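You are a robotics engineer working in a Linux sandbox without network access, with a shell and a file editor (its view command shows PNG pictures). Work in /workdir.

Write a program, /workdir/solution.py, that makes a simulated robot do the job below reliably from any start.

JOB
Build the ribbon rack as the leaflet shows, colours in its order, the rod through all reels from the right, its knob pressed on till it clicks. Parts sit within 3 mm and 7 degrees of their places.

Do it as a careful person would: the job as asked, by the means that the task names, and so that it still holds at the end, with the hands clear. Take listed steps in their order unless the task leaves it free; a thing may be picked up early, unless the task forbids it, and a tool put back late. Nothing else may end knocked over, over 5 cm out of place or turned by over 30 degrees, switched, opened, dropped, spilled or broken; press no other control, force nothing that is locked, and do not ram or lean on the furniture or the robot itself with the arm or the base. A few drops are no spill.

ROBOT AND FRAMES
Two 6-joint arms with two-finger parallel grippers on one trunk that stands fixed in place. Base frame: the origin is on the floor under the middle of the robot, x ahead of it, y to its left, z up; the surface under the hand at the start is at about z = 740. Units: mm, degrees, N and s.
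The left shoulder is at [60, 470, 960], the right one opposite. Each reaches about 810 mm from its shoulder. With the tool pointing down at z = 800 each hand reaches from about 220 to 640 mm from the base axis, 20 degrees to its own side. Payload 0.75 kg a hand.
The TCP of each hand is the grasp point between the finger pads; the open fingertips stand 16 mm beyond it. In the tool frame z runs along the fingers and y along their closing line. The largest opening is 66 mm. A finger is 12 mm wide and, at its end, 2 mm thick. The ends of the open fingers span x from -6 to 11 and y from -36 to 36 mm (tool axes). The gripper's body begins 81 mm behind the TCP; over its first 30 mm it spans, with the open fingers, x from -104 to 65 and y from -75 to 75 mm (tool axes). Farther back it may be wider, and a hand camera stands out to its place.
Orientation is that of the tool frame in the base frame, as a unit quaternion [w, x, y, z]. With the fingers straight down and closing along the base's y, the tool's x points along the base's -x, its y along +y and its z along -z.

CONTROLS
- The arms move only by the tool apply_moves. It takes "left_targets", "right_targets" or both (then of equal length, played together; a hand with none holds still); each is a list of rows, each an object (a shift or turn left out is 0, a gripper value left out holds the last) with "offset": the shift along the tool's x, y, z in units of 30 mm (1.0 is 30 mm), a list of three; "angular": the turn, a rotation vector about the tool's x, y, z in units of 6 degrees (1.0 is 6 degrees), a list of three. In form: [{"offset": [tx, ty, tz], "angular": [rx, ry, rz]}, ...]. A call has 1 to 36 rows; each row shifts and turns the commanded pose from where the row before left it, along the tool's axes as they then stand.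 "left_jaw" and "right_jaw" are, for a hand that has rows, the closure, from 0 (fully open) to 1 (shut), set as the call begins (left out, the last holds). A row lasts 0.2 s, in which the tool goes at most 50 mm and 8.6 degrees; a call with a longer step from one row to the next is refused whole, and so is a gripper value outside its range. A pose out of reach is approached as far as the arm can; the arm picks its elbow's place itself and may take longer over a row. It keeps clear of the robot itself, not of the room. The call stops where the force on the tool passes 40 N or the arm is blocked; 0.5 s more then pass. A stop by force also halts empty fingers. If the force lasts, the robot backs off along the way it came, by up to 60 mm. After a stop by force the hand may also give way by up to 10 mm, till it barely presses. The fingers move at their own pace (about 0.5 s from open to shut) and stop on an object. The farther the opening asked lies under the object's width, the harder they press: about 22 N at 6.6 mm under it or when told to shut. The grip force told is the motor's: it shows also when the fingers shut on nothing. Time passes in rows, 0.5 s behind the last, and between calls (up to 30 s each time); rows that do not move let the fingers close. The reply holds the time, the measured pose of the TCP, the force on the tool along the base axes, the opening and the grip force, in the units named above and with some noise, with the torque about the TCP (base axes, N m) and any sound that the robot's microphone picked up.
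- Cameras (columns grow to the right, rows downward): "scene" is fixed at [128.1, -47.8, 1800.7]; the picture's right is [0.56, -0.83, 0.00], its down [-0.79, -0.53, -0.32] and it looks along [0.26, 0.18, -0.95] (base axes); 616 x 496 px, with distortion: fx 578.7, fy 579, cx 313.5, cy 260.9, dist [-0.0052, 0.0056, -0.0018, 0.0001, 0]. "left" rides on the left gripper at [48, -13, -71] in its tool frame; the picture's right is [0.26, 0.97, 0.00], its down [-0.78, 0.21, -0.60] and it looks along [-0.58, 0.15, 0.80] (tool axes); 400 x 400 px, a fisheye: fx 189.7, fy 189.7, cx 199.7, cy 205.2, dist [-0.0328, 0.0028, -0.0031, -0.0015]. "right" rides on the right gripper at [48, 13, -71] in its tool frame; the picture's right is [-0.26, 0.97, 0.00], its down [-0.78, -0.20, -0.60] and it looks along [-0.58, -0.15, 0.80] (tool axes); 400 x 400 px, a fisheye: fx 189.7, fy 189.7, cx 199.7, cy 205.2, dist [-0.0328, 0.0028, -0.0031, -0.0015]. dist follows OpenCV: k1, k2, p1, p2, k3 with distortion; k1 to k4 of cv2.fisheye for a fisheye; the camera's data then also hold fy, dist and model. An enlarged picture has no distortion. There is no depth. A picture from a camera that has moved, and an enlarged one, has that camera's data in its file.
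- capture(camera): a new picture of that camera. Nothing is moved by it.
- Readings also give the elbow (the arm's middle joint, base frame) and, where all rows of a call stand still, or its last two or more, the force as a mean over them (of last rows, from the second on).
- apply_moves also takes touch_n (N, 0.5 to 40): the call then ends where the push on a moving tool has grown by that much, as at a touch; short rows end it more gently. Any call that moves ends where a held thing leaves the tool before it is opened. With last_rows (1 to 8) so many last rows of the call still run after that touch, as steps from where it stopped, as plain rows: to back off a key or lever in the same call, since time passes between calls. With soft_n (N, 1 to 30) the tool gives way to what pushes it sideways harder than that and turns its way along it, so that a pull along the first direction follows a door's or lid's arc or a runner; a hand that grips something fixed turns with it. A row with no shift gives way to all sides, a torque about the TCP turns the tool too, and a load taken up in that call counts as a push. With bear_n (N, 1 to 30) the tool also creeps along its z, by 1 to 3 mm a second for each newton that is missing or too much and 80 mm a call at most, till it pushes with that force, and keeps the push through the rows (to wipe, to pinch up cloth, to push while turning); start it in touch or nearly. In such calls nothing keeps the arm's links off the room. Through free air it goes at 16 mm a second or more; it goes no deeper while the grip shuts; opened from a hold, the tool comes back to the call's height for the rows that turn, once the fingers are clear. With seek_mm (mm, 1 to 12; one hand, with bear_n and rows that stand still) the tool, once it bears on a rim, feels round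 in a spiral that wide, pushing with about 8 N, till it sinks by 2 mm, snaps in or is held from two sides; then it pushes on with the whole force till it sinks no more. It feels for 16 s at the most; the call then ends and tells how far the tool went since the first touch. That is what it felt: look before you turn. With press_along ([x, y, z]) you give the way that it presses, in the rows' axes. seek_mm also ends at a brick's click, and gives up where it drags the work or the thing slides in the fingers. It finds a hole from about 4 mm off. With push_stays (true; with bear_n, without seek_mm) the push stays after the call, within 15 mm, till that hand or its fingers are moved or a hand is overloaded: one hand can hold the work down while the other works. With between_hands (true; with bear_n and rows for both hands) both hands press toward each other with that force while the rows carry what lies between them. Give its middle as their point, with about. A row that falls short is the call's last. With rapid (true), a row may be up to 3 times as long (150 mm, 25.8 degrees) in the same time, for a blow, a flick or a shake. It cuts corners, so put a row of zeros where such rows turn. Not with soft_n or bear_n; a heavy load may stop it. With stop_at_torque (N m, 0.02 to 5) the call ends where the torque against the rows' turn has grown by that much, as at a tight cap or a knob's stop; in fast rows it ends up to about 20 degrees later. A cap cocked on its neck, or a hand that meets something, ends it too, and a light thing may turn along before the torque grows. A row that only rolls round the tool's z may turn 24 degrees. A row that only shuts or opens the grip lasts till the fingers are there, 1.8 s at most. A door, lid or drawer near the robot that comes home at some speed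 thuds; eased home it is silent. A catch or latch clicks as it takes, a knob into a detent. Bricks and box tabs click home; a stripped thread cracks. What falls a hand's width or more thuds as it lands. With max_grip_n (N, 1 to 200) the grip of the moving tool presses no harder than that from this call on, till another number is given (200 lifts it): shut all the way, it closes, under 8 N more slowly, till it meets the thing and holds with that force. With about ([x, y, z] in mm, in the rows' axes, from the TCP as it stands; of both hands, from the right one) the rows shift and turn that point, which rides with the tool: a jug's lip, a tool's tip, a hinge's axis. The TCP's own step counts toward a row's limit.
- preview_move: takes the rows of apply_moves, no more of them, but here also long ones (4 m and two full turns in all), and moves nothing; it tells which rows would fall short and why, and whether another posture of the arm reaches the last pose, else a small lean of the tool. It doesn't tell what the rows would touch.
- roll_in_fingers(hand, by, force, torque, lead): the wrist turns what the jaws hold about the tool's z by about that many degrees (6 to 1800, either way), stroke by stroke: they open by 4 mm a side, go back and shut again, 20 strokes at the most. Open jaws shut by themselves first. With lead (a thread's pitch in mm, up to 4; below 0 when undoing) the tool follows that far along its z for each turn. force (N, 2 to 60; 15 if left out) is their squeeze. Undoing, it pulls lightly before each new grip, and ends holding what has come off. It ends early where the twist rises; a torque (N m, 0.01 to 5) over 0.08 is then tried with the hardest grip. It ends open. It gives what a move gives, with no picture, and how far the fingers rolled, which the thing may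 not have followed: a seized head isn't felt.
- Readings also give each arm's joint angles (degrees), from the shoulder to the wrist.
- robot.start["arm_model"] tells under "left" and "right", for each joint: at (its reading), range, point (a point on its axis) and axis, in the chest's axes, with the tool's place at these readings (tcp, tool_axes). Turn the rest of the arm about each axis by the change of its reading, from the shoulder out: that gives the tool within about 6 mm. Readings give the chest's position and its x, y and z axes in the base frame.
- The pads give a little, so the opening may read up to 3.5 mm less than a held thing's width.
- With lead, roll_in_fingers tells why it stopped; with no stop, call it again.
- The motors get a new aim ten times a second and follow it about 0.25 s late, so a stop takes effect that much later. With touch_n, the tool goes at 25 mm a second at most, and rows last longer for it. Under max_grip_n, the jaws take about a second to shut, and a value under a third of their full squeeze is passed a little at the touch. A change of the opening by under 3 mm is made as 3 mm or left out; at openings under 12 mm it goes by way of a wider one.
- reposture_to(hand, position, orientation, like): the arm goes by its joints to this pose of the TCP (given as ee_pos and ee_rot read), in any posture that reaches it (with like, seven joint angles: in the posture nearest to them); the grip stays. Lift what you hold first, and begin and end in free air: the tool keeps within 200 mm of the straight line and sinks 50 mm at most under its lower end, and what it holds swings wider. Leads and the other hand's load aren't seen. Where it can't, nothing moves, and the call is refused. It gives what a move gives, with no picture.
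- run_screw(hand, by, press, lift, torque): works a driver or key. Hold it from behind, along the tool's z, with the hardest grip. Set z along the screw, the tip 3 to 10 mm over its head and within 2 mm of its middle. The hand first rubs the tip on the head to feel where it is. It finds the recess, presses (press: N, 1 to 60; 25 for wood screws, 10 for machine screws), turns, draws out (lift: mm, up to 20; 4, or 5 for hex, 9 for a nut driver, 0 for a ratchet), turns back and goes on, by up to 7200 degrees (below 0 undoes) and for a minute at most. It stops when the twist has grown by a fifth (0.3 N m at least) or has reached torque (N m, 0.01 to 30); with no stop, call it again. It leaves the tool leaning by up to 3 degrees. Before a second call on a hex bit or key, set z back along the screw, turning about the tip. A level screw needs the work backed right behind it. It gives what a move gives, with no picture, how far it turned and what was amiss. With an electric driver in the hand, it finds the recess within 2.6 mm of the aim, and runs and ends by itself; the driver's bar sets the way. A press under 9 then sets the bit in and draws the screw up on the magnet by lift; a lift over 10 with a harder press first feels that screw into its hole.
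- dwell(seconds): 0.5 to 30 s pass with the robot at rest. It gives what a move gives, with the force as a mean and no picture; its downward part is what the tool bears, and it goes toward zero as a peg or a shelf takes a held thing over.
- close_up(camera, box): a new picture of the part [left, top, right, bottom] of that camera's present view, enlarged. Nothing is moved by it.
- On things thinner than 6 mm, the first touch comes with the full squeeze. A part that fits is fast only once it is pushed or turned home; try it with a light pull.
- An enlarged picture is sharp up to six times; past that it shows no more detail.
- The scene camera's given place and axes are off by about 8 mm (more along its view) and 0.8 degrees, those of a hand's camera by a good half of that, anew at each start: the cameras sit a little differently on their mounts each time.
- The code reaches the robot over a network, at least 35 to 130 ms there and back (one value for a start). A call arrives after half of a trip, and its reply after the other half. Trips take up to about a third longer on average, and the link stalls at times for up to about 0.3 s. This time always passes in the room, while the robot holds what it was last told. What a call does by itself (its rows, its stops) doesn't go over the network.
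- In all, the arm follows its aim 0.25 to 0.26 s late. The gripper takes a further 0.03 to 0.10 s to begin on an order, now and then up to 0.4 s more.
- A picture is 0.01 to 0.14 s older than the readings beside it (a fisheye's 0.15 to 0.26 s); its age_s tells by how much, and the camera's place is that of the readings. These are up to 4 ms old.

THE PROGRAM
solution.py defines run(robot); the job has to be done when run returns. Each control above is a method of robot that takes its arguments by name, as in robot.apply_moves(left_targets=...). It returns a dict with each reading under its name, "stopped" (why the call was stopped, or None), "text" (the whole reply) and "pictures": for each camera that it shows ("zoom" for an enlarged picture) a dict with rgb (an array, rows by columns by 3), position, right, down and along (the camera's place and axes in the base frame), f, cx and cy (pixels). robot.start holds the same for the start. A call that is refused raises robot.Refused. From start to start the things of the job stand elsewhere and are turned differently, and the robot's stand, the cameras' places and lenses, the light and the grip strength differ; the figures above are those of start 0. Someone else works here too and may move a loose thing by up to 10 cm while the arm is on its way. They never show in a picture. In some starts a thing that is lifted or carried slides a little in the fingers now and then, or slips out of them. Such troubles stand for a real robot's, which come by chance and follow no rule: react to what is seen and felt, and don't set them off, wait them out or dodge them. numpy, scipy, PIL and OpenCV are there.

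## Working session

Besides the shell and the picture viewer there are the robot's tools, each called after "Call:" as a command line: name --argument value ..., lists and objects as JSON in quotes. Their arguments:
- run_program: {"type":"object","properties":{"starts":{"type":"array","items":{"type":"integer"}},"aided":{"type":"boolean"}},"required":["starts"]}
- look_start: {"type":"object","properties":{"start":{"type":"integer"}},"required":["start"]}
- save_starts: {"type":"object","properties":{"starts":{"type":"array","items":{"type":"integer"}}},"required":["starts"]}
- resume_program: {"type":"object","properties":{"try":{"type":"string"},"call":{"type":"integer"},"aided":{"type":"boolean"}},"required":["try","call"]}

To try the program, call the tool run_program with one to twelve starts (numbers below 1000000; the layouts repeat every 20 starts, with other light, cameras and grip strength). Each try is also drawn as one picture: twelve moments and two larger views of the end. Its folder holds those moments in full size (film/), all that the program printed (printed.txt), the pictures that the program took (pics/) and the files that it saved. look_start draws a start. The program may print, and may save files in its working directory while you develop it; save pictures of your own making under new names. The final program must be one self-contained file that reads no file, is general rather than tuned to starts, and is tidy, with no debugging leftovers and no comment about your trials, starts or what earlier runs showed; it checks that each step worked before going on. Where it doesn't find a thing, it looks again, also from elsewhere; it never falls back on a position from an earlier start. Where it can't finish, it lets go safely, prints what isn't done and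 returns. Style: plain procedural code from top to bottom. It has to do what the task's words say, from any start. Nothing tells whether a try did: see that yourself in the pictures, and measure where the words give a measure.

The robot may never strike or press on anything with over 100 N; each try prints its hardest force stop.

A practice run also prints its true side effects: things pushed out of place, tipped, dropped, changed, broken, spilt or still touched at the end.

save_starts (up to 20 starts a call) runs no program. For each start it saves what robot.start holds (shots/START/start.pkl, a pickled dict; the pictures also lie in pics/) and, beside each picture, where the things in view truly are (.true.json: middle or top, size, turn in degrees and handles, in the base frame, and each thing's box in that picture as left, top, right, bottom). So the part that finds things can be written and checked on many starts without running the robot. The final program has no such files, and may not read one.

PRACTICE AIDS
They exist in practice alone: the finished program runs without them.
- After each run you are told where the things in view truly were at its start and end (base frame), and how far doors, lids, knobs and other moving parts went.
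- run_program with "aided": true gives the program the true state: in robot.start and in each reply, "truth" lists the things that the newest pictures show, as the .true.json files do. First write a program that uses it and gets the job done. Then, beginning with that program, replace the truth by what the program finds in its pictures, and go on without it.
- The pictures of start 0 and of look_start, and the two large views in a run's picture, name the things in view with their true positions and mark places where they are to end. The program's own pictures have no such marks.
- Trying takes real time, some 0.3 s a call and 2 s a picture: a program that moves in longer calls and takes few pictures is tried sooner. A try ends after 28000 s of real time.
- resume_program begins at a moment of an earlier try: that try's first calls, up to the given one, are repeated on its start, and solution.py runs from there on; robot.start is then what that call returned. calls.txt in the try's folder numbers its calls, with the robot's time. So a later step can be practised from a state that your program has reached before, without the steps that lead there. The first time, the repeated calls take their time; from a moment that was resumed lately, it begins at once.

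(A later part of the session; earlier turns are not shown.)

```bash
cd /workdir/dev/src; cat fit.py belief.py
```

```text
# ---------------------------------------------------------------- fitting shapes to pictures

def camera_pose(picture):
    U, _, V = np.linalg.svd(np.array([picture["right"], picture["down"], picture["along"]]).T)
    return pose(picture["position"], U @ V)


def project(lens, points):
    """Pixels of points given in the camera's frame."""
    points = np.asarray(points, float)
    if lens.get("model") == "fisheye":
        r = np.hypot(points[..., 0], points[..., 1]) + 1e-9
        t = np.arctan2(r, points[..., 2])
        k = lens["dist"]
        scale = t * (1 + k[0] * t ** 2 + k[1] * t ** 4 + k[2] * t ** 6 + k[3] * t ** 8) / r
    else:
        scale = 1 / np.maximum(points[..., 2], 1e-3)
    return points[..., :2] * (scale * lens["f"])[..., None] + [lens["cx"], lens["cy"]]


def prepare(picture):
    """A picture with the slopes of its brightness and of its two colour differences."""
    view = {k: picture[k] for k in ("rgb", "f", "cx", "cy", "model", "dist") if k in picture}
    rgb = picture["rgb"].astype(np.float32)
    logs = np.log(cv2.GaussianBlur(rgb, (0, 0), 0.8) + 0.25 * np.median(rgb) + 4)
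    red, green, blue = cv2.split(logs)
    layers = cv2.merge([(red + green + blue) / 3, 1.3 * (red - green), 0.9 * ((red + green) / 2 - blue)])
    view["dx"] = cv2.Sobel(layers, cv2.CV_32F, 1, 0, scale=1 / 8)
    view["dy"] = cv2.Sobel(layers, cv2.CV_32F, 0, 1, scale=1 / 8)
    view["light"] = layers[..., 0].copy()
    view["grain"] = max(float(np.median(np.linalg.norm(view["dx"], axis=2))), 0.002)
    return view


def sample(image, pixels):
    pixels = pixels.astype(np.float32)
    return cv2.remap(image, pixels[..., 0], pixels[..., 1], cv2.INTER_LINEAR, borderMode=cv2.BORDER_REPLICATE)


def in_picture(view, pixels, margin=3):
    height, width = view["rgb"].shape[:2]
    return np.all((pixels > margin) & (pixels < np.array([width, height]) - 1 - margin), axis=-1)


def visible_edges(view, shape, T, others):
    """The edge points of a shape at T (camera frame) that show, given other (shape, pose, margin)s."""
    eye = inv(T)[:3, 3]
    points, tangents, grooves = outline(shape, eye)
    seen = apply(T, points)
    keep = (seen[:, 2] > 15) & in_picture(view, project(view, seen))
    keep[keep] = ~hidden(points[keep], eye, shape["solids"])
    for other, place, margin in others:
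        back = inv(place)
        keep[keep] = ~hidden(apply(back, seen[keep]), back[:3, 3], other["solids"], margin)
    return points[keep], tangents[keep], grooves[keep]


def linearise(view, T, points, tangents):
    """Pixels of edge points, the edges' normals there, and the pixels' change with the shape's six numbers."""
    seen = apply(T, points)
    pixels = project(view, seen)
    by_axis = np.stack([project(view, seen + 0.01 * T[:3, k]) - pixels for k in range(3)], axis=2) * 100
    along = np.einsum("nij,nj->ni", by_axis, tangents)
    normals = along[:, ::-1] * [1, -1] / (np.linalg.norm(along, axis=1, keepdims=True) + 1e-9)
    return pixels, normals, np.concatenate([by_axis, np.cross(points[:, None, :], by_axis)], axis=2)


def edge_candidates(view, pixels, normals, grooves, reach):
    """Offsets along each normal of the four strongest edges (or dark lines) nearby, and their strengths."""
    steps = np.arange(-reach - 1, reach + 1.01, 0.5)
    across = normals[:, ::-1] * [1, -1]
    at = pixels[:, None, :] + steps[None, :, None] * normals[:, None, :]
    lanes = [at + k * across[:, None, :] for k in (-1.5, 0, 1.5)]
    dx, dy = (sum(sample(view[name], lane) for lane in lanes) / 3 for name in ("dx", "dy"))
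    response = np.linalg.norm(dx * normals[:, None, :1] + dy * normals[:, None, 1:], axis=2)
    response -= np.linalg.norm(dx * across[:, None, :1] + dy * across[:, None, 1:], axis=2)
    if grooves.any():
        line, side = at[grooves], 2.0 * normals[grooves][:, None, :]
        left, middle, right = (sample(view["light"], line + k * side) for k in (-1, 0, 1))
        response[grooves] = ((left + right) / 2 - middle - 0.25 * np.abs(left - right)) / 2
    before, here, after = response[:, :-2], response[:, 1:-1], response[:, 2:]
    peaks = np.where((here > before) & (here >= after), here, 0)
    offsets = steps[1:-1] + 0.25 * (before - after) / np.minimum(before - 2 * here + after, -1e-9)
    best = np.argsort(-peaks, axis=1)[:, :4]
    excess = np.maximum(np.take_along_axis(peaks, best, 1) - 1.2 * view["grain"], 0)
    return np.clip(np.take_along_axis(offsets, best, 1), -reach - 2, reach + 2), excess / (excess + 0.02)


def edge_maps(view, blur):
    """For eight directions, how near each pixel is to an edge with that normal."""
    if ("maps", blur) not in view:
        maps = []
        for a in np.arange(8) * np.pi / 8:
            c, s = np.float32(np.cos(a)), np.float32(np.sin(a))
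            response = np.linalg.norm(view["dx"] * c + view["dy"] * s, axis=2)
            response -= np.linalg.norm(view["dy"] * c - view["dx"] * s, axis=2) + 1.5 * view["grain"]
            response = np.maximum(response, 0)
            response = cv2.dilate(response / (response + np.float32(0.025)), np.ones((blur | 1, blur | 1), np.uint8))
            maps.append(cv2.GaussianBlur(response, (0, 0), blur / 2))
        view["maps", blur] = np.array(maps)
    return view["maps", blur]


def search_pose(sights, spread):
    """The few changes of pose within the spread (a covariance) that lay most edge points on edges."""
    rng = np.random.default_rng(0)
    root = np.linalg.cholesky(spread)
    picked = []
    for view, pixels, normals, change in sights:
        some = rng.permutation(len(pixels))[:250]
        bins = np.round(np.arctan2(normals[some, 1], normals[some, 0]) * 8 / np.pi).astype(int) % 8
        picked.append((view, pixels[some], bins, change[some] @ root))
    moves = np.vstack([change.reshape(-1, 6) for _, _, _, change in picked])
    power, ways = np.linalg.eigh(2 * moves.T @ moves / len(moves))
    sizes = np.sqrt(np.maximum(power, 1e-9))
    if sizes.max() < 1.5:
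        return [np.zeros(6)]
    tries = 1.25 * rng.standard_normal((3000, 6)) * np.minimum(1, sizes / 4) @ ways.T
    for blur in (7, 5, 3, 3):
        score = np.zeros(len(tries))
        for view, pixels, bins, change in picked:
            maps = edge_maps(view, blur)
            at = np.rint(pixels[:, :, None] + change @ tries.T).astype(int)
            score += maps[bins[:, None], np.clip(at[:, 1], 0, maps.shape[1] - 1),
                          np.clip(at[:, 0], 0, maps.shape[2] - 1)].sum(axis=0)
        score = score / (len(moves) / 2) - 0.002 * np.sum(tries ** 2, axis=1)
        ranked, kept = tries[np.argsort(-score)[:400]], []
        while len(ranked) and len(kept) < 12:
            kept.append(ranked[0])
            ranked = ranked[np.linalg.norm((ranked - ranked[0]) @ ways * sizes, axis=1) > 1.5 * blur]
        jitter = rng.standard_normal((len(kept), 120, 6)) * np.minimum(0.6, 0.45 * blur / sizes) @ ways.T
        tries = np.vstack([kept, (np.array(kept)[:, None, :] + jitter).reshape(-1, 6)])
    return [root @ k for k in kept[:3]]


def refine_pose(views, shape, T0, spread, others, start):
    """Pulls a shape onto the edges in the pictures. The pose is T0 @ small(change), in the camera's frame."""
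    change, stiffness = start.copy(), np.linalg.inv(spread)
    for reach, widths in ((6, (3.0, 2.2, 1.6, 1.2)), (3, (1.2, 0.9, 0.7, 0.6, 0.6))):
        T = T0 @ small(change)
        rows, offsets, strengths = [], [], []
        for view in views:
            points, tangents, grooves = visible_edges(view, shape, T, others)
            if len(points):
                pixels, normals, by_pose = linearise(view, T, points, tangents)
                found = edge_candidates(view, pixels, normals, grooves, reach)
                rows.append(np.einsum("ni,nij->nj", normals, by_pose))
                offsets.append(found[0])
                strengths.append(found[1])
        if sum(len(r) for r in rows) < 12:
            return None
        rows, offsets, strengths = np.vstack(rows), np.vstack(offsets), np.vstack(strengths)
        step = np.zeros(6)
        for width in widths:
            misses = offsets - (rows @ step)[:, None]
            shares = strengths * np.exp(-0.5 * (misses / width) ** 2)
            total = shares.sum(axis=1)
            weights = total / (total + 0.15) / (EDGE_NOISE ** 2 * max(1, len(rows) / 150))
            targets = (shares * offsets).sum(axis=1) / (total + 1e-12)
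            info = rows.T @ (rows * weights[:, None])
            step = np.linalg.solve(info + stiffness, rows.T @ (weights * targets) - stiffness @ change)
        change = six(small(change) @ small(step))
    match = (strengths * np.exp(-0.5 * (offsets - (rows @ step)[:, None]) ** 2)).max(axis=1)
    return {"pose": T0 @ small(change), "change": change, "info": info, "count": len(rows),
            "match": float(match.mean()), "odd": float(change @ stiffness @ change)}


def fit_shape(views, shape, T0, spread, others=()):
    """Best pose of a shape near T0 (camera frame) in pictures taken from one place, or None."""
    sights = []
    for view in views:
        points, tangents, _ = visible_edges(view, shape, T0, others)
        if len(points):
            sights.append((view,) + linearise(view, T0, points, tangents))
    if sum(len(s[1]) for s in sights) < 12:
        return None
    fits = [refine_pose(views, shape, T0, spread, others, start) for start in search_pose(sights, spread)]
    return max((f for f in fits if f), key=lambda f: f["match"] - 0.002 * f["odd"], default=None)


EDGE_NOISE = 1.0


# ---------------------------------------------------------------- what is known, and how well
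# One Kalman filter holds the poses of the things, of the cameras on their mounts, and the errors of
# the joints' readings. Each entry has six numbers and hangs on a parent (None: the room).

def spread_of(mm, degrees):
    return np.diag(np.concatenate([np.ones(3) * mm, np.ones(3) * np.radians(degrees)]) ** 2)


def seen_from(T):
    """Turns six numbers of a small move in an outer frame into those in the frame T."""
    R, p = T[:3, :3], T[:3, 3]
    return np.block([[R.T, R.T @ np.cross(p, np.eye(3))], [np.zeros((3, 3)), R.T]])


def upright_spread(T, across, up, tip, spin):
    """Spread of a pose T, given across and along the room's vertical (mm and degrees)."""
    A = seen_from(pose(R=T[:3, :3]))
    return A @ spread_of([across, across, up], [tip, tip, spin]) @ A.T


def believe(w, name, value, spread, parent=None):
    if name not in w["rows"]:
        w["rows"][name] = np.arange(6) + len(w["cov"])
        w["cov"] = np.pad(w["cov"], (0, 6))
    rows = w["rows"][name]
    w["cov"][rows, :] = w["cov"][:, rows] = 0
    w["value"][name], w["parent"][name] = value, parent
    loosen(w, name, spread)


def loosen(w, name, spread):
    w["cov"][np.ix_(w["rows"][name], w["rows"][name])] += spread


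def nudged(value, change):
    return value + change if value.ndim == 1 else value @ small(change)


def where(w, name):
    """The pose in the room of a thing, a camera or a hand's tool."""
    if name is None:
        return np.eye(4)
    if name in SIDE:
        return chain(name, w["joints"][name] + w["value"][name + " joints"])[0] @ w["value"][name]
    return where(w, w["parent"][name]) @ w["value"][name]


def between(w, a, b):
    return inv(where(w, a)) @ where(w, b)


def lineage(w, name):
    if name is None:
        return []
    return [name, name + " joints"] if name in SIDE else [name] + lineage(w, w["parent"][name])


def sensitivity(w, a, b):
    """How the pose of b, seen from a, changes with the filter's numbers."""
    back = between(w, b, a)
    J = np.zeros((6, len(w["cov"])))
    for name in set(lineage(w, a)) ^ set(lineage(w, b)):
        value = w["value"][name]
        for row, step in zip(w["rows"][name], np.eye(6) * 1e-4):
            w["value"][name] = nudged(value, step)
            J[:, row] = six(back @ between(w, a, b)) / 1e-4
        w["value"][name] = value
    return J


def doubt(w, a, b):
    J = sensitivity(w, a, b)
    return J @ w["cov"] @ J.T


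def absorb(w, J, spread, fit):
    """Takes a fitted pose into the filter."""
    gain = w["cov"] @ J.T @ np.linalg.inv(spread)
    change = gain @ fit["change"]
    w["cov"] -= gain @ (spread - np.linalg.inv(np.linalg.inv(spread) + fit["info"])) @ gain.T
    w["cov"] = (w["cov"] + w["cov"].T) / 2
    for name, rows in w["rows"].items():
        w["value"][name] = nudged(w["value"][name], change[rows])


def hang(w, name, parent, value, spread):
    believe(w, name, value, spread, parent)
    if name not in w["things"]:
        w["things"].append(name)


ARM_SLACK = spread_of(1.0, 0.3)
FIT_ERROR = spread_of(0.15, 0.1)


def take_reading(w, hand, T):
    """Notes a tool's pose as read. The arm's remaining error is forgotten as the arm moves on."""
    moved = six(inv(w["read"].get(hand, T)) @ T)
    w["read"][hand], w["joints"][hand] = T, joints_for(hand, T)[0]
    kept = np.exp(-np.linalg.norm(moved[:3]) / 200 - np.linalg.norm(moved[3:]) / 0.8)
    rows = w["rows"][hand]
    w["cov"][rows, :] *= kept
    w["cov"][:, rows] *= kept
    w["value"][hand] = small(kept * six(w["value"][hand]))
    loosen(w, hand, (1 - kept ** 2) * ARM_SLACK)


def take_reply(w, reply):
    w["reply"] = reply
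    for hand in SIDE:
        take_reading(w, hand, pose(reply[hand + "_ee_pos"], from_quat(reply[hand + "_ee_rot"])))


def new_world(robot):
    start = robot.start
    w = {"robot": robot, "rows": {}, "value": {}, "parent": {}, "cov": np.zeros((0, 0)), "things": [],
         "read": {}, "joints": {}, "aim": {}, "mount": {}, "lens": start["pictures"], "calibrated": [], "done": []}
    believe(w, "scene camera", camera_pose(start["pictures"]["scene"]), spread_of([4, 4, 8], 0.5))
    for hand in SIDE:
        believe(w, hand, np.eye(4), ARM_SLACK)
        believe(w, hand + " joints", np.zeros(6), np.diag(np.radians([0.7, 0.7, 0.8, 2.5, 2.2, 4.5]) ** 2))
    take_reply(w, start)
    for hand in SIDE:
        w["mount"][hand] = inv(w["read"][hand]) @ camera_pose(start["pictures"][hand])
        believe(w, hand + " camera", w["mount"][hand], spread_of([3.5, 3.5, 5], 0.4), hand)
    return w


# ---------------------------------------------------------------- looking

def opening(w, hand):
    return w["reply"][hand + "_grip_width"]


def corners_of(w, name):
    return apply(where(w, name), shape_of(name)["corners"])


def snap(w, camera, points, margin=0.06):
    """An enlarged picture that covers the points, as far as the camera sees them."""
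    lens = w["lens"][camera]
    seen = apply(inv(where(w, camera + " camera")), points)
    slopes = np.clip(seen[:, :2] / np.maximum(seen[:, 2:], 10), -1.1, 1.1)
    height, width = lens["rgb"].shape[:2]
    half = (slopes.max(axis=0) - slopes.min(axis=0)) / 2 + margin
    half = max(half[0] / width, half[1] / height, 0.09 / lens["f"]) * np.array([width, height])
    middle = (slopes.max(axis=0) + slopes.min(axis=0)) / 2
    window = np.clip(middle + half * np.array([[-1, -1], [1, -1], [1, 1], [-1, 1]]), -1.15, 1.15)
    a, b, c, d = project(lens, np.column_stack([window, np.ones(4)]))
    left, top = np.clip([max(a[0], d[0]), max(a[1], b[1])], 0, [width - 30, height - 30])
    right, bottom = np.clip([min(b[0], c[0]), min(c[1], d[1])], [left + 24, top + 24], [width, height])
    reply = w["robot"].close_up(camera=camera, box=[int(left), int(top), int(right), int(bottom)])
    picture = reply["pictures"]["zoom"]
    if camera in SIDE:
        w["mount"][camera] = w["mount"][camera] @ small(0.1 * six(inv(w["read"][camera] @ w["mount"][camera]) @ camera_pose(picture)))
        take_reading(w, camera, camera_pose(picture) @ inv(w["mount"][camera]))
    return prepare(picture)


def screens(w, camera, but):
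    """All that may stand between a camera and a thing."""
    back = inv(where(w, camera + " camera"))
    found = [(shape_of(name), back @ where(w, name), 0.4) for name in w["things"] if name != but]
    return found + [(finger_shape(opening(w, hand)), back @ where(w, hand), 0.8) for hand in SIDE if hand != but]


def match(w, camera, views, name, extra=0.0):
    """Fits a thing, or a hand's fingers, to pictures just taken; extra widens the search."""
    J = sensitivity(w, camera + " camera", name)
    spread = J @ w["cov"] @ J.T + FIT_ERROR + extra
    shape = finger_shape(opening(w, name)) if name in SIDE else shape_of(name)
    fit = fit_shape(views, shape, between(w, camera + " camera", name), spread, screens(w, camera, name))
    return fit and dict(fit, J=J, spread=spread)


def observe(w, camera, views, name, least=0.35):
    """Updates the filter from what pictures just taken show of a thing. Tells whether it was there."""
    fit = match(w, camera, views, name)
    if fit is None or fit["match"] < least:
        return False
    absorb(w, fit["J"], fit["spread"], fit)
    return True
```

```bash
cd /workdir/dev/src; cat room.py move.py
```

```text
# ---------------------------------------------------------------- keeping clear of things

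def hull_of(corners):
    """A convex body: its planes, points along its edges, and the middle and half size of its box."""
    hull = ConvexHull(corners)
    skin = [corners[hull.vertices]]
    for face, others in enumerate(hull.neighbors):
        for other in others:
            if other > face and hull.equations[face, :3] @ hull.equations[other, :3] < 0.9999:
                a, b = corners[np.intersect1d(hull.simplices[face], hull.simplices[other])]
                skin.append(np.linspace(a, b, int(np.linalg.norm(b - a) / 3.5) + 2)[1:-1])
    centre = (corners.min(axis=0) + corners.max(axis=0)) / 2
    return {"planes": np.unique(hull.equations.round(5), axis=0), "skin": np.vstack(skin), "centre": centre,
            "half": corners.max(axis=0) - centre}


BODIES = {kind: hull_of(shape["corners"]) for kind, shape in SHAPES.items()}
BODIES["base"] = hull_of(box_corners((-100, 100), (-58, 58), (0, BASE_TOP)))
FINGERS = [hull_of(corners) for corners in np.split(finger_shape(0)["corners"], 4)]
WRIST = [hull_of(box_corners(*sides)) for sides in (
    ((-28, 28), (-76, 76), (-108, -76)), ((28, 66), (-27, 27), (-92, -61)),
    ((-106, -28), (-25, 25), (-142, -81)), ((-38, 38), (-38, 38), (-225, -108)))]


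def body_of(name):
    return BODIES[name.split()[0]]


def gripper(T, width):
    """The bodies of a gripper, each with its pose."""
    return [(b, T @ shift(y=np.sign(b["centre"][1]) * width / 2)) for b in FINGERS] + [(b, T) for b in WRIST]


def held(w, hand):
    return next((name for name in w["things"] if w["parent"][name] == hand), None)


def load_of(w, hand, T, width=None):
    """The bodies that move with a hand."""
    name = held(w, hand)
    bodies = gripper(T, opening(w, hand) if width is None else width)
    return bodies + [(body_of(name), T @ w["value"][name])] if name else bodies


def standing(w, but=()):
    """The bodies of the things that no hand holds."""
    return [(body_of(name), where(w, name)) for name in w["things"] if name not in but and w["parent"][name] not in SIDE]


def other_hand(hand):
    return "right" if hand == "left" else "left"


def in_the_way(w, hand, but=()):
    other = other_hand(hand)
    return standing(w, but) + load_of(w, other, where(w, other))


def gap(movers, others, enough=30.0):
    """About the least distance between two sets of bodies; below 0 where they overlap."""
    if not others:
        return enough
    centres = np.array([apply(T, body["centre"]) for body, T in others])
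    halves = np.array([np.abs(T[:3, :3]) @ body["half"] for body, T in others])
    for a, A in movers:
        apart = (np.abs(centres - apply(A, a["centre"])) - halves - np.abs(A[:3, :3]) @ a["half"]).max(axis=1)
        for k in np.flatnonzero(apart < enough):
            b, B = others[k]
            T = inv(B) @ A
            depths = apply(T, a["skin"]) @ b["planes"][:, :3].T + b["planes"][:, 3]
            if depths.min(axis=0).max() < enough:
                back = apply(inv(T), b["skin"]) @ a["planes"][:, :3].T + a["planes"][:, 3]
                enough = min(enough, depths.max(axis=1).min(), back.max(axis=1).min())
    return enough


def over_table(movers):
    return min((body["skin"] @ T[2, :3]).min() + T[2, 3] for body, T in movers) - TABLE


# ---------------------------------------------------------------- moving
# The joints sag under their load and stick until the command leads them by their friction, so
# each command carries that lead.

class Trouble(Exception):
    """A step did not go as planned."""


def lead_of(hand, q):
    """The lead (radians) that each joint needs against its load, and against its friction."""
    T, points, axes = chain(hand, q)
    weights = [(2, (points[1] + points[2]) / 2, 7.8), (4, (points[2] + points[3]) / 2, 7.8),
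               (6, points[3] + 80 * T[:3, 2], 6.9)]
    load = sum(np.sum(np.cross(at - points, -EZ * newtons) * axes, axis=1) * (np.arange(6) < last)
               for last, at, newtons in weights) / 1000
    sag = -load * [0, 0.162, 0.14, 0.8, 0.45, 0]
    friction = np.array([0.06, 0.1, 0.1, 0.16, 0.16, 0.16]) + np.abs(load) * [0, 0.095, 0.11, 0, 0, 0]
    return np.radians(sag), np.radians(friction)


def reading_for(w, hand, T):
    """The joint readings at which the tool truly has the pose T."""
    return joints_for(hand, T @ inv(w["value"][hand]))[0] - w["value"][hand + " joints"]


def room_at(hand, T):
    """How many mm of reach are left at a tool pose; below 0 where it is out of reach."""
    q, left = joints_for(hand, T)
    inside = np.degrees(np.minimum(q - JOINT_RANGE[:, 0], JOINT_RANGE[:, 1] - q)) - [6, 4, 8, 8, 6, 12]
    return min(left - 3, 3 * inside[[0, 1, 3, 4, 5]].min(), 3 * (np.degrees(q[4]) - 15), 3 * (168 - np.degrees(q[2])))


def rows_through(w, hand, aims):
    rows = []
    for T in aims:
        d = six(inv(w["aim"][hand]) @ T)
        n = int(max(np.linalg.norm(d[:3]) / 48, np.degrees(np.linalg.norm(d[3:])) / 8.3)) + 1
        start = w["aim"][hand]
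        for k in range(1, n + 1):
            step = six(inv(w["aim"][hand]) @ start @ small(d * k / n))
            rows.append({"offset": (step[:3] / 30).tolist(), "angular": (np.degrees(step[3:]) / 6).tolist()})
            w["aim"][hand] = w["aim"][hand] @ small(step)
    return rows


def anchor(w, hand):
    """Commands the pose that the hand has, so that the commanded pose is known again."""
    q = w["joints"][hand] + lead_of(hand, w["joints"][hand])[0]
    T = chain(hand, q)[0]
    take_reply(w, w["robot"].reposture_to(hand=hand, position=T[:3, 3].tolist(), orientation=to_quat(T[:3, :3]),
                                          like=w["reply"][hand + "_joint angles"]))
    w["aim"][hand] = T


def command(w, joints, **options):
    """Plays lists of commanded joint angles, one list for each hand that moves."""
    rows = {hand: rows_through(w, hand, [chain(hand, q)[0] for q in qs]) for hand, qs in joints.items()}
    count = max(len(r) for r in rows.values())
    for first in range(0, count, 36):
        targets = {hand + "_targets": (r + [{"offset": [0, 0, 0]}] * count)[first:min(first + 36, count)]
                   for hand, r in rows.items()}
        take_reply(w, w["robot"].apply_moves(**targets, **options))
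        why = w["reply"]["stopped"]
        if why:
            for hand in joints:
                anchor(w, hand)
            raise Trouble(why)


def commanded(w, hand):
    return joints_for(hand, w["aim"][hand])[0]


def led(w, hand, path):
    """Commands that take the joints along a path of readings."""
    last, result = w["joints"][hand], []
    sag, friction = lead_of(hand, last)
    strain = np.clip((commanded(w, hand) - last - sag) / friction, -1, 1)
    for q in path:
        sag, friction = lead_of(hand, q)
        strain = np.clip(strain + (q - last) / np.radians(0.06), -1, 1)
        result.append(q + sag + strain * friction)
        last = q
    return result


def glide(hand, start, goal, stride):
    """Tool poses from one to another. In a wide swing the wrist goes straight and its joints turn evenly."""
    qa, qb = joints_for(hand, start)[0], joints_for(hand, goal)[0]
    twist = rotvec(start[:3, :3].T @ goal[:3, :3])
    swing = max(np.abs(qb - qa)[3:].max(), np.linalg.norm(twist))
    n = int(max(np.linalg.norm(goal[:3, 3] - start[:3, 3]) / stride, np.degrees(swing) / 7.5)) + 1
    poses = []
    for s in np.arange(1, n + 1) / n:
        T = pose(start[:3, 3] + s * (goal[:3, 3] - start[:3, 3]), start[:3, :3] @ rot(s * twist))
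        if swing > 0.8:
            T[:3, :3] = chain(hand, qa + s * (qb - qa))[0][:3, :3]
            T[:2, 3] += HAND * (T[:2, 2] - start[:2, 2] - s * (goal[:2, 2] - start[:2, 2]))
        poses.append(T)
    return poses


def track(hand, start, goals, stride):
    """Tool poses, one a row, through the goals, with a pause at each."""
    poses = []
    for goal in goals:
        poses += glide(hand, poses[-1] if poses else start, goal, stride) + [goal]
    return poses


def jaw_option(hand, width):
    return {} if width is None else {hand + "_jaw": float(np.clip(1 - width / 66, 0, 1))}


def follow(w, hand, poses, width=None):
    if min(room_at(hand, T) for T in poses) < min(-2, room_at(hand, where(w, hand))):
        raise Trouble("a place is out of the %s hand's reach" % hand)
    command(w, {hand: led(w, hand, [reading_for(w, hand, T) for T in poses])}, **jaw_option(hand, width))


def move(w, hand, goals, speed=60.0, width=None):
    follow(w, hand, track(hand, where(w, hand), goals, 0.2 * speed), width)


def set_jaw(w, hand, width):
    command(w, {hand: [commanded(w, hand)] * 4}, **jaw_option(hand, width))


def raised(T, mm):
    return shift(z=mm) @ T


def drawn_in(hand, T):
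    """The pose, moved level towards the shoulder as far as its reach asks for."""
    inward = unit((SHOULDER[hand] - T[:3, 3] + HAND * T[:3, 2]) * [1, 1, 0])
    while -150 < joints_for(hand, T)[1] < 8:
        T = pose(2 * inward) @ T
    return T


def lifted(hand, T, mm):
    """The pose raised by so many mm, or by as many as the arm allows."""
    poses = (drawn_in(hand, raised(T, z)) for z in np.linspace(mm, 0, 12))
    return next((U for U in poses if room_at(hand, U) > 0), T)


def travel(w, hand, goal, width=None, margin=16.0):
    """Goes to a pose in free air, no higher than the things on the way ask for."""
    start, others = where(w, hand), in_the_way(w, hand)
    wide = max(opening(w, hand), width or 0)

    def free(T):
        bodies = load_of(w, hand, T, wide)
        return min(gap(bodies, others, margin), over_table(bodies))

    limits, best = (free(start) - 1.5, free(goal) - 1.5), (-np.inf, None)
    for rise in (0, 12, 25, 40, 55, 70, 90, 115, 145):
        level = max(start[2, 3], goal[2, 3]) + rise
        vias = [lifted(hand, T, level - T[2, 3]) for T in (start, goal)]
        poses = track(hand, start, [T for T, end in zip(vias, (start, goal)) if T[2, 3] > end[2, 3] + 1] + [goal], 30)
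        worst = min(room_at(hand, T) for T in poses) - min(0, room_at(hand, start))
        for a, b in zip([start] + poses, poses):
            for T in glide(hand, a, b, 10):
                need = min(limit + 0.5 * np.linalg.norm(T[:2, 3] - end[:2, 3]) for limit, end in zip(limits, (start, goal)))
                worst = min(worst, free(T) - min(need, margin - 1))
            if worst < best[0]:
                break
        if worst > best[0]:
            best = (worst, poses)
        if worst >= 0:
            break
    if best[0] < -8:
        raise Trouble("the %s hand has no free way" % hand)
    follow(w, hand, best[1], width)


def miss(w, hand, goal, point):
    """How far a point of the tool is from where it is at the goal (mm), and the turn left (radians)."""
    here = where(w, hand)
    return apply(goal, point) - apply(here, point), rotvec(goal[:3, :3] @ here[:3, :3].T)


def settle(w, hand, goal, frame, limits, point=PINCH, degrees=1.2, tries=8):
    """Works a point of the tool to within limits (mm along a frame's axes) of its goal, in small steps
    of as few joints as will do. The wrist, which moves in jumps, is left alone while it can be."""
    scale = frame[:3, :3].T / np.array(limits, float)[:, None]
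    for left in range(tries, -1, -1):
        off, twist = miss(w, hand, goal, point)
        turned = np.degrees(np.linalg.norm(twist)) > degrees
        if np.abs(scale @ off).max() < 1 and not turned:
            return True
        if not left:
            return False
        q = w["joints"][hand]
        T, points, axes = chain(hand, q)
        levers = np.cross(axes, apply(T, point) - points)
        step = np.zeros(6)
        if turned:
            step = reading_for(w, hand, goal) - q
            step[np.abs(step) < np.radians([0.04, 0.1, 0.1, 0.25, 0.25, 0.25])] = 0
        else:
            for group in ([0], [2], [0, 2], [1], [0, 1], [1, 2], [0, 1, 2]):
                A = scale @ levers[group].T
                amounts = np.linalg.solve(A.T @ A + 2e3 * np.eye(len(group)), A.T @ scale @ off)
                if np.abs(scale @ off - A @ amounts).max() < 0.7 or len(group) == 3:
                    step[group] = amounts
                    break
        sag, friction = lead_of(hand, q)
        aim, way = commanded(w, hand), np.sign(step)
        strain = np.maximum(way * (aim - q - sag), 0.7 * friction)
        command(w, {hand: [np.where(way != 0, q + sag + way * strain + 0.75 * step, aim)] * 2})
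```

```bash
cd /workdir/dev/src; cat grip.py site.py
```

```text
# ---------------------------------------------------------------- gripping

THICKNESS = {"base": 42.0, "end": 9.0, "divider": 4.0, "reel": 55.0, "rod": 24.0, "knob": 24.0, "bar": 12.0}
GRIP_SLIP = spread_of([0.8, 0.2, 0.8], [0.6, 2.5, 0.6])


def kind_of(name):
    return name.split()[0]


def tool_turn(yaw, tilt):
    """The tool pointing down and then tipped towards yaw; the camera is on the side it is tipped away from."""
    return turn(EZ, yaw) @ turn(EY, 180 - tilt)


def grip_at(point, yaw, tilt):
    return shift(*point) @ tool_turn(yaw, tilt) @ shift(*-PINCH)


def look(w, hand, points, names, margin=0.08):
    """Takes a picture of some points and tells which of the things named it shows."""
    view = snap(w, hand, points, margin)
    return [observe(w, hand, [view], name) for name in names]


def park(w, hand):
    travel(w, hand, shift(215, 530 * SIDE[hand], 1060) @ tool_turn(20 * SIDE[hand], 0))


def viewpoints(w, hand, point, distance=125, also=()):
    """Free tool poses from which a hand's camera sees a point, the plainest postures first."""
    others = in_the_way(w, hand) + list(also)
    poses = [shift(*point) @ tool_turn(yaw, tilt) @ shift(-15, 0, -distance)
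             for yaw in range(-180, 180, 20) for tilt in (-20, 0, 20, 40)]
    poses = [T for T in poses if min(room_at(hand, T), room_at(hand, raised(T, 30))) > 8 and gap(load_of(w, hand, T, 66), others) >= 30]
    return sorted(poses, key=lambda T: np.abs(joints_for(hand, T)[0] - [0, 0, 0, 0, 1.2, 0])[3:].sum())


def watch(w, hand, point, direction, also=()):
    """Takes a hand's camera to where it sees a point most nearly along a direction."""
    poses = [T for distance in (135, 170) for T in viewpoints(w, hand, point, distance, also)]
    if not poses:
        raise Trouble("the %s hand has no place to look from" % hand)
    travel(w, hand, max(poses, key=lambda T: unit(point - apply(T, w["mount"][hand][:3, 3])) @ unit(direction)), 66)


def calibrate(w, hand, name):
    """Learns a hand's errors from its own fingers and from a thing seen in several postures."""
    if not look(w, hand, apply(where(w, hand), box_corners((0, 10), (-36, 36), (-15, 16))), [hand])[0]:
        raise Trouble("the %s camera does not show the fingers" % hand)
    poses, used = viewpoints(w, hand, where(w, name)[:3, 3] + 15 * EZ), []
    for _ in range(4):
        wrists = [joints_for(hand, T)[0][3:] * [1.5, 2, 0.7] for T in poses]
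        k = int(np.argmax([min((np.linalg.norm(q - u) for u in used), default=0) for q in wrists]))
        travel(w, hand, poses[k], 66, margin=30)
        used.append(wrists[k])
        if not look(w, hand, corners_of(w, name), [name], 0.12)[0]:
            raise Lost(name)


class Lost(Trouble):
    """A thing is not where it was thought to be."""


def firm(w, hand, name):
    thick = THICKNESS[kind_of(name)]
    return max(1.0, thick - 6) < opening(w, hand) < thick + 4


def slip_of(w, name):
    """How a thing may shift between the fingers, in the thing's own frame."""
    A = seen_from(shift(*-PINCH) @ w["value"][name])
    return A @ GRIP_SLIP @ A.T


def see_held(w, camera, view, name):
    """Finds how a thing now sits in the fingers."""
    for size in (0.5, 8):
        loosen(w, name, size * slip_of(w, name))
        if observe(w, camera, [view], name):
            return True
    return False


def check_grip(w, hand):
    name = held(w, hand)
    if not firm(w, hand, name):
        hang(w, name, None, where(w, name), spread_of(40, 45))
        raise Lost(name)


def grasp(w, hand, name, grip, clear, limits=(1.5, 1.5, 1.5), hover=45):
    """Closes a hand on a thing. The grip is the tool's pose in the thing's frame."""
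    width = min(66, THICKNESS[kind_of(name)] + 2 * clear)
    names = [w["parent"][name], name] if w["parent"][name] else [name]
    for height in (hover, 0):
        goal = raised(where(w, name) @ grip, height)
        if height:
            travel(w, hand, goal, width)
        else:
            move(w, hand, [raised(goal, hover - 12), goal])
        if not look(w, hand, corners_of(w, name), names, 0.2)[-1]:
            move(w, hand, [raised(where(w, hand), hover - height)])
            raise Lost(name)
    settle(w, hand, where(w, name) @ grip, where(w, hand), limits)
    set_jaw(w, hand, 0)
    if not firm(w, hand, name):
        set_jaw(w, hand, width)
        move(w, hand, [raised(where(w, hand), hover)])
        raise Lost(name)
    hang(w, name, hand, between(w, hand, name), spread_of(0.5, 0.5))


def release(w, hand, clear, parent=None):
    name = held(w, hand)
    hang(w, name, parent, between(w, parent, name), spread_of(1.5, 1.5))
    set_jaw(w, hand, min(66, THICKNESS[kind_of(name)] + 2 * clear))


def jostle(w, name, mm=1.0, degrees=0.6):
    """Allows for a thing having slid on the table."""
    loosen(w, name, upright_spread(where(w, name), mm, 0.02, 0.01, degrees))


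def carrying(w, hand, T):
    """The tool pose at which the thing in a hand has the pose T."""
    return T @ inv(w["value"][held(w, hand)])


def best_grip(w, hand, name, grips, goals, clear):
    """Of the grips, and of the poses that the thing may be given, the pair that leaves most room.
    Both come in order of preference."""
    width = min(66, THICKNESS[kind_of(name)] + 2 * clear)
    others = standing(w, (name,))

    def ease(T):
        room = min(room_at(hand, T), room_at(hand, raised(T, 45)))
        if room < 0:
            return room - 100
        bodies = gripper(T, width)
        return min(room / 2, 8) + 3 * min(gap(bodies, others, 5), over_table(bodies) + 2)

    best = (-np.inf, None, None)
    for i, grip in enumerate(grips):
        taking = ease(where(w, name) @ grip) - 0.05 * i
        for k, goal in enumerate(goals):
            if taking - 0.05 * k > best[0]:
                score = min(taking, ease(goal @ grip) - 0.05 * i) - 0.05 * k
                best = max(best, (score, grip, goal), key=lambda option: option[0])
    return best


# ---------------------------------------------------------------- a place to build in

RACK_WORK = {
    "left": [grip_at((80, 0, 120), 90, 33), grip_at((-80, 0, 120), 90, 33), grip_at((-110, ROD_Y, 80), 180, -50)] + [
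        shift(x, ROD_Y, 122) @ turn(EX, 15) @ grip_at((0, 0, 0), 0, tilt) for x, tilt in ((62, 15), (0, 10), (-62, 0))],
    "right": [grip_at((95, ROD_Y, 80), 180, 25), grip_at((300, ROD_Y, 80), 180, 25), grip_at((0, NOTCH_Y, 120), 180, 20)]}


def flat_pose(x, y, yaw, z=0.0):
    return shift(x, y, TABLE + z) @ turn(EZ, yaw)


def on_table(w, points):
    """How far points lie inside the patch of table that the things covered at first."""
    return -(points[..., :2] @ w["patch"][:, :2].T + w["patch"][:, 2]).max(axis=-1)


def choose_site(w):
    """A pose for the base where both hands can work on it, clear of the small parts if that can be had."""
    now = where(w, "base")
    grid = np.array([(now[0, 3], now[1, 3], yaw_of(now))] + [
        (x, y, yaw) for x in range(290, 500, 10) for y in range(-140, 150, 10) for yaw in range(-135, -65, 5)])
    c, s = np.cos(np.radians(grid[:, 2:])), np.sin(np.radians(grid[:, 2:]))

    def placed(points):
        points = np.asarray(points, float)
        return np.stack([grid[:, :1] + c * points[:, 0] - s * points[:, 1],
                         grid[:, 1:2] + s * points[:, 0] + c * points[:, 1], TABLE + points[:, 2] + 0 * c], axis=2)

    def distance(name, xs, ys):
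        points = apply(where(w, name), body_of(name)["skin"][::3])
        dx, dy = points[:, 0] - grid[:, :1], points[:, 1] - grid[:, 1:2]
        x, y = c * dx + s * dy, c * dy - s * dx
        return np.maximum(np.maximum(xs[0] - x, x - xs[1]), np.maximum(ys[0] - y, y - ys[1])).min(axis=1)

    room = np.min([ARM_REACH - np.linalg.norm(placed([apply(T, -HAND * EZ) for T in poses]) - SHOULDER[hand], axis=2).max(axis=1)
                   for hand, poses in RACK_WORK.items()], axis=0)
    free = np.min([distance(name, (-100, 100), (-58, 58)) for name in ("stand", "cradle", "rest", "rod")], axis=0)
    loose = {name: distance(name, (-100, 100), (-58, 58)) < 20 for name in ("knob", "bar")}
    inside = on_table(w, placed(level_frame((-85, 85), (-43, 43), 0))).min(axis=1)
    score = np.minimum(free, 30) - 5 * np.maximum(14 - free, 0) - 10 * loose["knob"] - 14 * loose["bar"]
    score += 2 * np.minimum(inside, 0) - 0.01 * np.linalg.norm(grid[:, :2] - now[:2, 3], axis=1)
    score[0] += 10 + 10 * loose["knob"][0] + 14 * loose["bar"][0]
    worth, best = lambda room: np.minimum(room, 28) - 3 * np.maximum(12 - room, 0), (-np.inf, None)
    for k in np.argsort(-score - worth(room)):
        if score[k] + worth(room[k]) < best[0]:
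            break
        left = min(room_at(hand, flat_pose(*grid[k]) @ T) for hand, poses in RACK_WORK.items() for T in poses)
        if left > 0 and score[k] + worth(left) > best[0]:
            best = (score[k] + worth(left), k)
    if best[1] is None:
        raise Trouble("there is no place for the base")
    return flat_pose(*grid[best[1]]) if best[1] else None


def remaining(T, site):
    return np.linalg.norm(T[:2, 3] - site[:2, 3]) + abs(wrap(yaw_of(T) - yaw_of(site)))


def base_way(w, hand, grip, site, others):
    """The poses through which a grip slides the base as near to its site as it can."""
    now = where(w, "base")
    start, end = np.array([*now[:2, 3], yaw_of(now)]), np.array([*site[:2, 3], yaw_of(site)])
    end[2] = start[2] + wrap(end[2] - start[2])
    spins = (0, -360 * np.sign(end[2] - start[2])) if abs(end[2] - start[2]) > 120 else (0,)
    asides = sorted(((dx, dy) for dx in (0, -30, 30, -60, 60) for dy in (0, -35, 35, -70, -105)), key=np.linalg.norm)
    ways = [[end]] + [[(*end[:2] + aside, start[2]), (*end[:2] + aside, end[2] + spin), end + (0, 0, spin)]
                      for aside in asides for spin in spins]
    near, best = min(12, gap([(BODIES["base"], now)], others) - 1), [now]
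    for way in ways:
        stops, poses = np.array([start] + way), []
        for a, b in zip(stops, stops[1:]):
            n = int(max(np.linalg.norm(b[:2] - a[:2]) / 10, abs(b[2] - a[2]) / 5)) + 1
            poses += [flat_pose(*(a + (b - a) * k / n)) for k in range(1, n + 1)]
        for k, T in enumerate(poses):
            if room_at(hand, T @ grip) < 4 or gap([(BODIES["base"], T)] + gripper(T @ grip, 42), others, 13) < near:
                break
            if remaining(T, site) < remaining(best[-1], site):
                best = poses[:k + 1]
        if remaining(best[-1], site) < 1:
            break
    return best


def plan_base_move(w, site, but=()):
    """How far from the site the base is left, the hand, its grip across a pair of ribs, and the way."""
    now, others, plans = where(w, "base"), standing(w, ("base",) + but), []
    for x in (0, 31, -31, 62, -62):
        for tilt in (10, 20, 0, -10, 30, -20, 38, -30):
            for hand in SIDE:
                for yaw in (0, 180):
                    height = BASE_TOP + 5.2 * abs(np.sin(np.radians(tilt)))
                    grip = shift(x, ROD_Y, height) @ tool_turn(yaw, tilt) @ shift(-PINCH[0], 0, -16)
                    if min(room_at(hand, raised(now @ grip, z)) for z in (0, 45)) > 8 and gap(gripper(now @ grip, 58), others) > 10:
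                        poses = base_way(w, hand, grip, site, others)
                        plans.append((remaining(poses[-1], site), hand, grip, poses))
                        if plans[-1][0] < 1:
                            return plans[-1]
        if len(plans) > 5:
            break
    return min(plans, key=lambda plan: plan[0], default=(np.inf, None, None, None))


def slide_base(w, hand, grip, poses):
    """The base is too heavy to be carried far out, so the hand only takes some of its weight."""
    grasp(w, hand, "base", raised(grip, -0.5), 8, (3, 2, 1))
    grip = inv(w["value"]["base"])
    follow(w, hand, [raised(T, 8) @ grip for T in [where(w, "base")] + poses + poses[-1:]])
    check_grip(w, hand)
    move(w, hand, [poses[-1] @ grip], 30)
    release(w, hand, 8)
    T = where(w, "base")
    T = flat_pose(*T[:2, 3], yaw_of(T))
    hang(w, "base", None, T, upright_spread(T, 4, 0.3, 0.1, 3))
    move(w, hand, [lifted(hand, where(w, hand), 70)], 100, 66)
    if not look(w, hand, corners_of(w, "base"), ["base"], 0.12)[0]:
        raise Lost("base")


def ready(w, hand):
    """Gets the other hand out of the way. Tells whether this hand's errors were learnt before; if not, learns them."""
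    other = other_hand(hand)
    if where(w, other)[1, 3] * SIDE[other] < 450 and not held(w, other):
        park(w, other)
    if hand in w["calibrated"]:
        return True
    calibrate(w, hand, next(name for name in ("base", "stand", "rest") if len(viewpoints(w, hand, where(w, name)[:3, 3])) > 5))
    w["calibrated"].append(hand)
    return False


SMALL_GRIPS = {"knob": [turn(EY, -90) @ grip_at((0, 0, 1), yaw, tilt) for tilt in (15, 30) for yaw in range(-180, 180, 30)],
               "bar": [grip_at((0, 0, 2.5), yaw, tilt) for tilt in (10, 20, 0, 30, -10) for yaw in (0, 180)]}


def set_aside(w, name, swept):
    """Puts the knob or the bar down on a free spot where it is handy later on."""
    now, later = where(w, name), "left" if name == "knob" else "right"
    others = standing(w, (name,)) + swept
    spots = []
    for x in range(230, 540, 20):
        for y in range(-340, 440, 20):
            for spin in (0,) if name == "knob" else (0, 30, -30, 60, -60, 90):
                T = shift(x - now[0, 3], y - now[1, 3]) @ pose(now[:3, 3]) @ turn(EZ, spin) @ pose(R=now[:3, :3])
                reach = ARM_REACH - np.linalg.norm(T[:3, 3] + HAND * EZ - SHOULDER[later])
                if on_table(w, T[:3, 3]) > 10 and 20 < reach < 330:
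                    spots.append((gap([(body_of(name), T)], others, 55) - 0.04 * np.linalg.norm(T[:3, 3] - now[:3, 3]), len(spots), T))
    for _, _, T in sorted(spots, reverse=True)[:30]:
        for hand in (later, other_hand(later)):
            score, grip, _ = best_grip(w, hand, name, SMALL_GRIPS[name], [T], 10)
            if score > 15:
                ready(w, hand)
                grasp(w, hand, name, grip, 10)
                move(w, hand, [raised(where(w, hand), 30)])
                travel(w, hand, raised(carrying(w, hand, T), 25))
                check_grip(w, hand)
                move(w, hand, [raised(carrying(w, hand, T), -1.5)], 30)
                release(w, hand, 10)
                hang(w, name, None, T, upright_spread(T, 3, 0.3, 0.1, 2))
                move(w, hand, [raised(where(w, hand), 45)])
                if not look(w, hand, corners_of(w, name), [name], 0.15)[0]:
                    raise Lost(name)
                return
    raise Trouble("there is no free spot for the " + name)


def lay_base(w):
    """Brings the base to where both hands reach it, with its front towards the robot."""
    for _ in range(10):
        site = choose_site(w)
        if site is None:
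            return
        far = remaining(where(w, "base"), site)
        left, hand, grip, poses = plan_base_move(w, site)
        if left > max(far / 3, 10):
            left, hand, grip, poses = plan_base_move(w, site, ("knob", "bar"))
        if left > far - 5:
            raise Trouble("no hand can bring the base within reach")
        swept = [(BODIES["base"], T) for T in poses[::3] + [poses[-1], site]]
        in_way = [name for name in ("knob", "bar") if gap([(body_of(name), where(w, name))], swept) < 10]
        if in_way:
            set_aside(w, in_way[0], swept)
        elif ready(w, hand):
            slide_base(w, hand, grip, poses)
    raise Trouble("the base did not get to its place")
```

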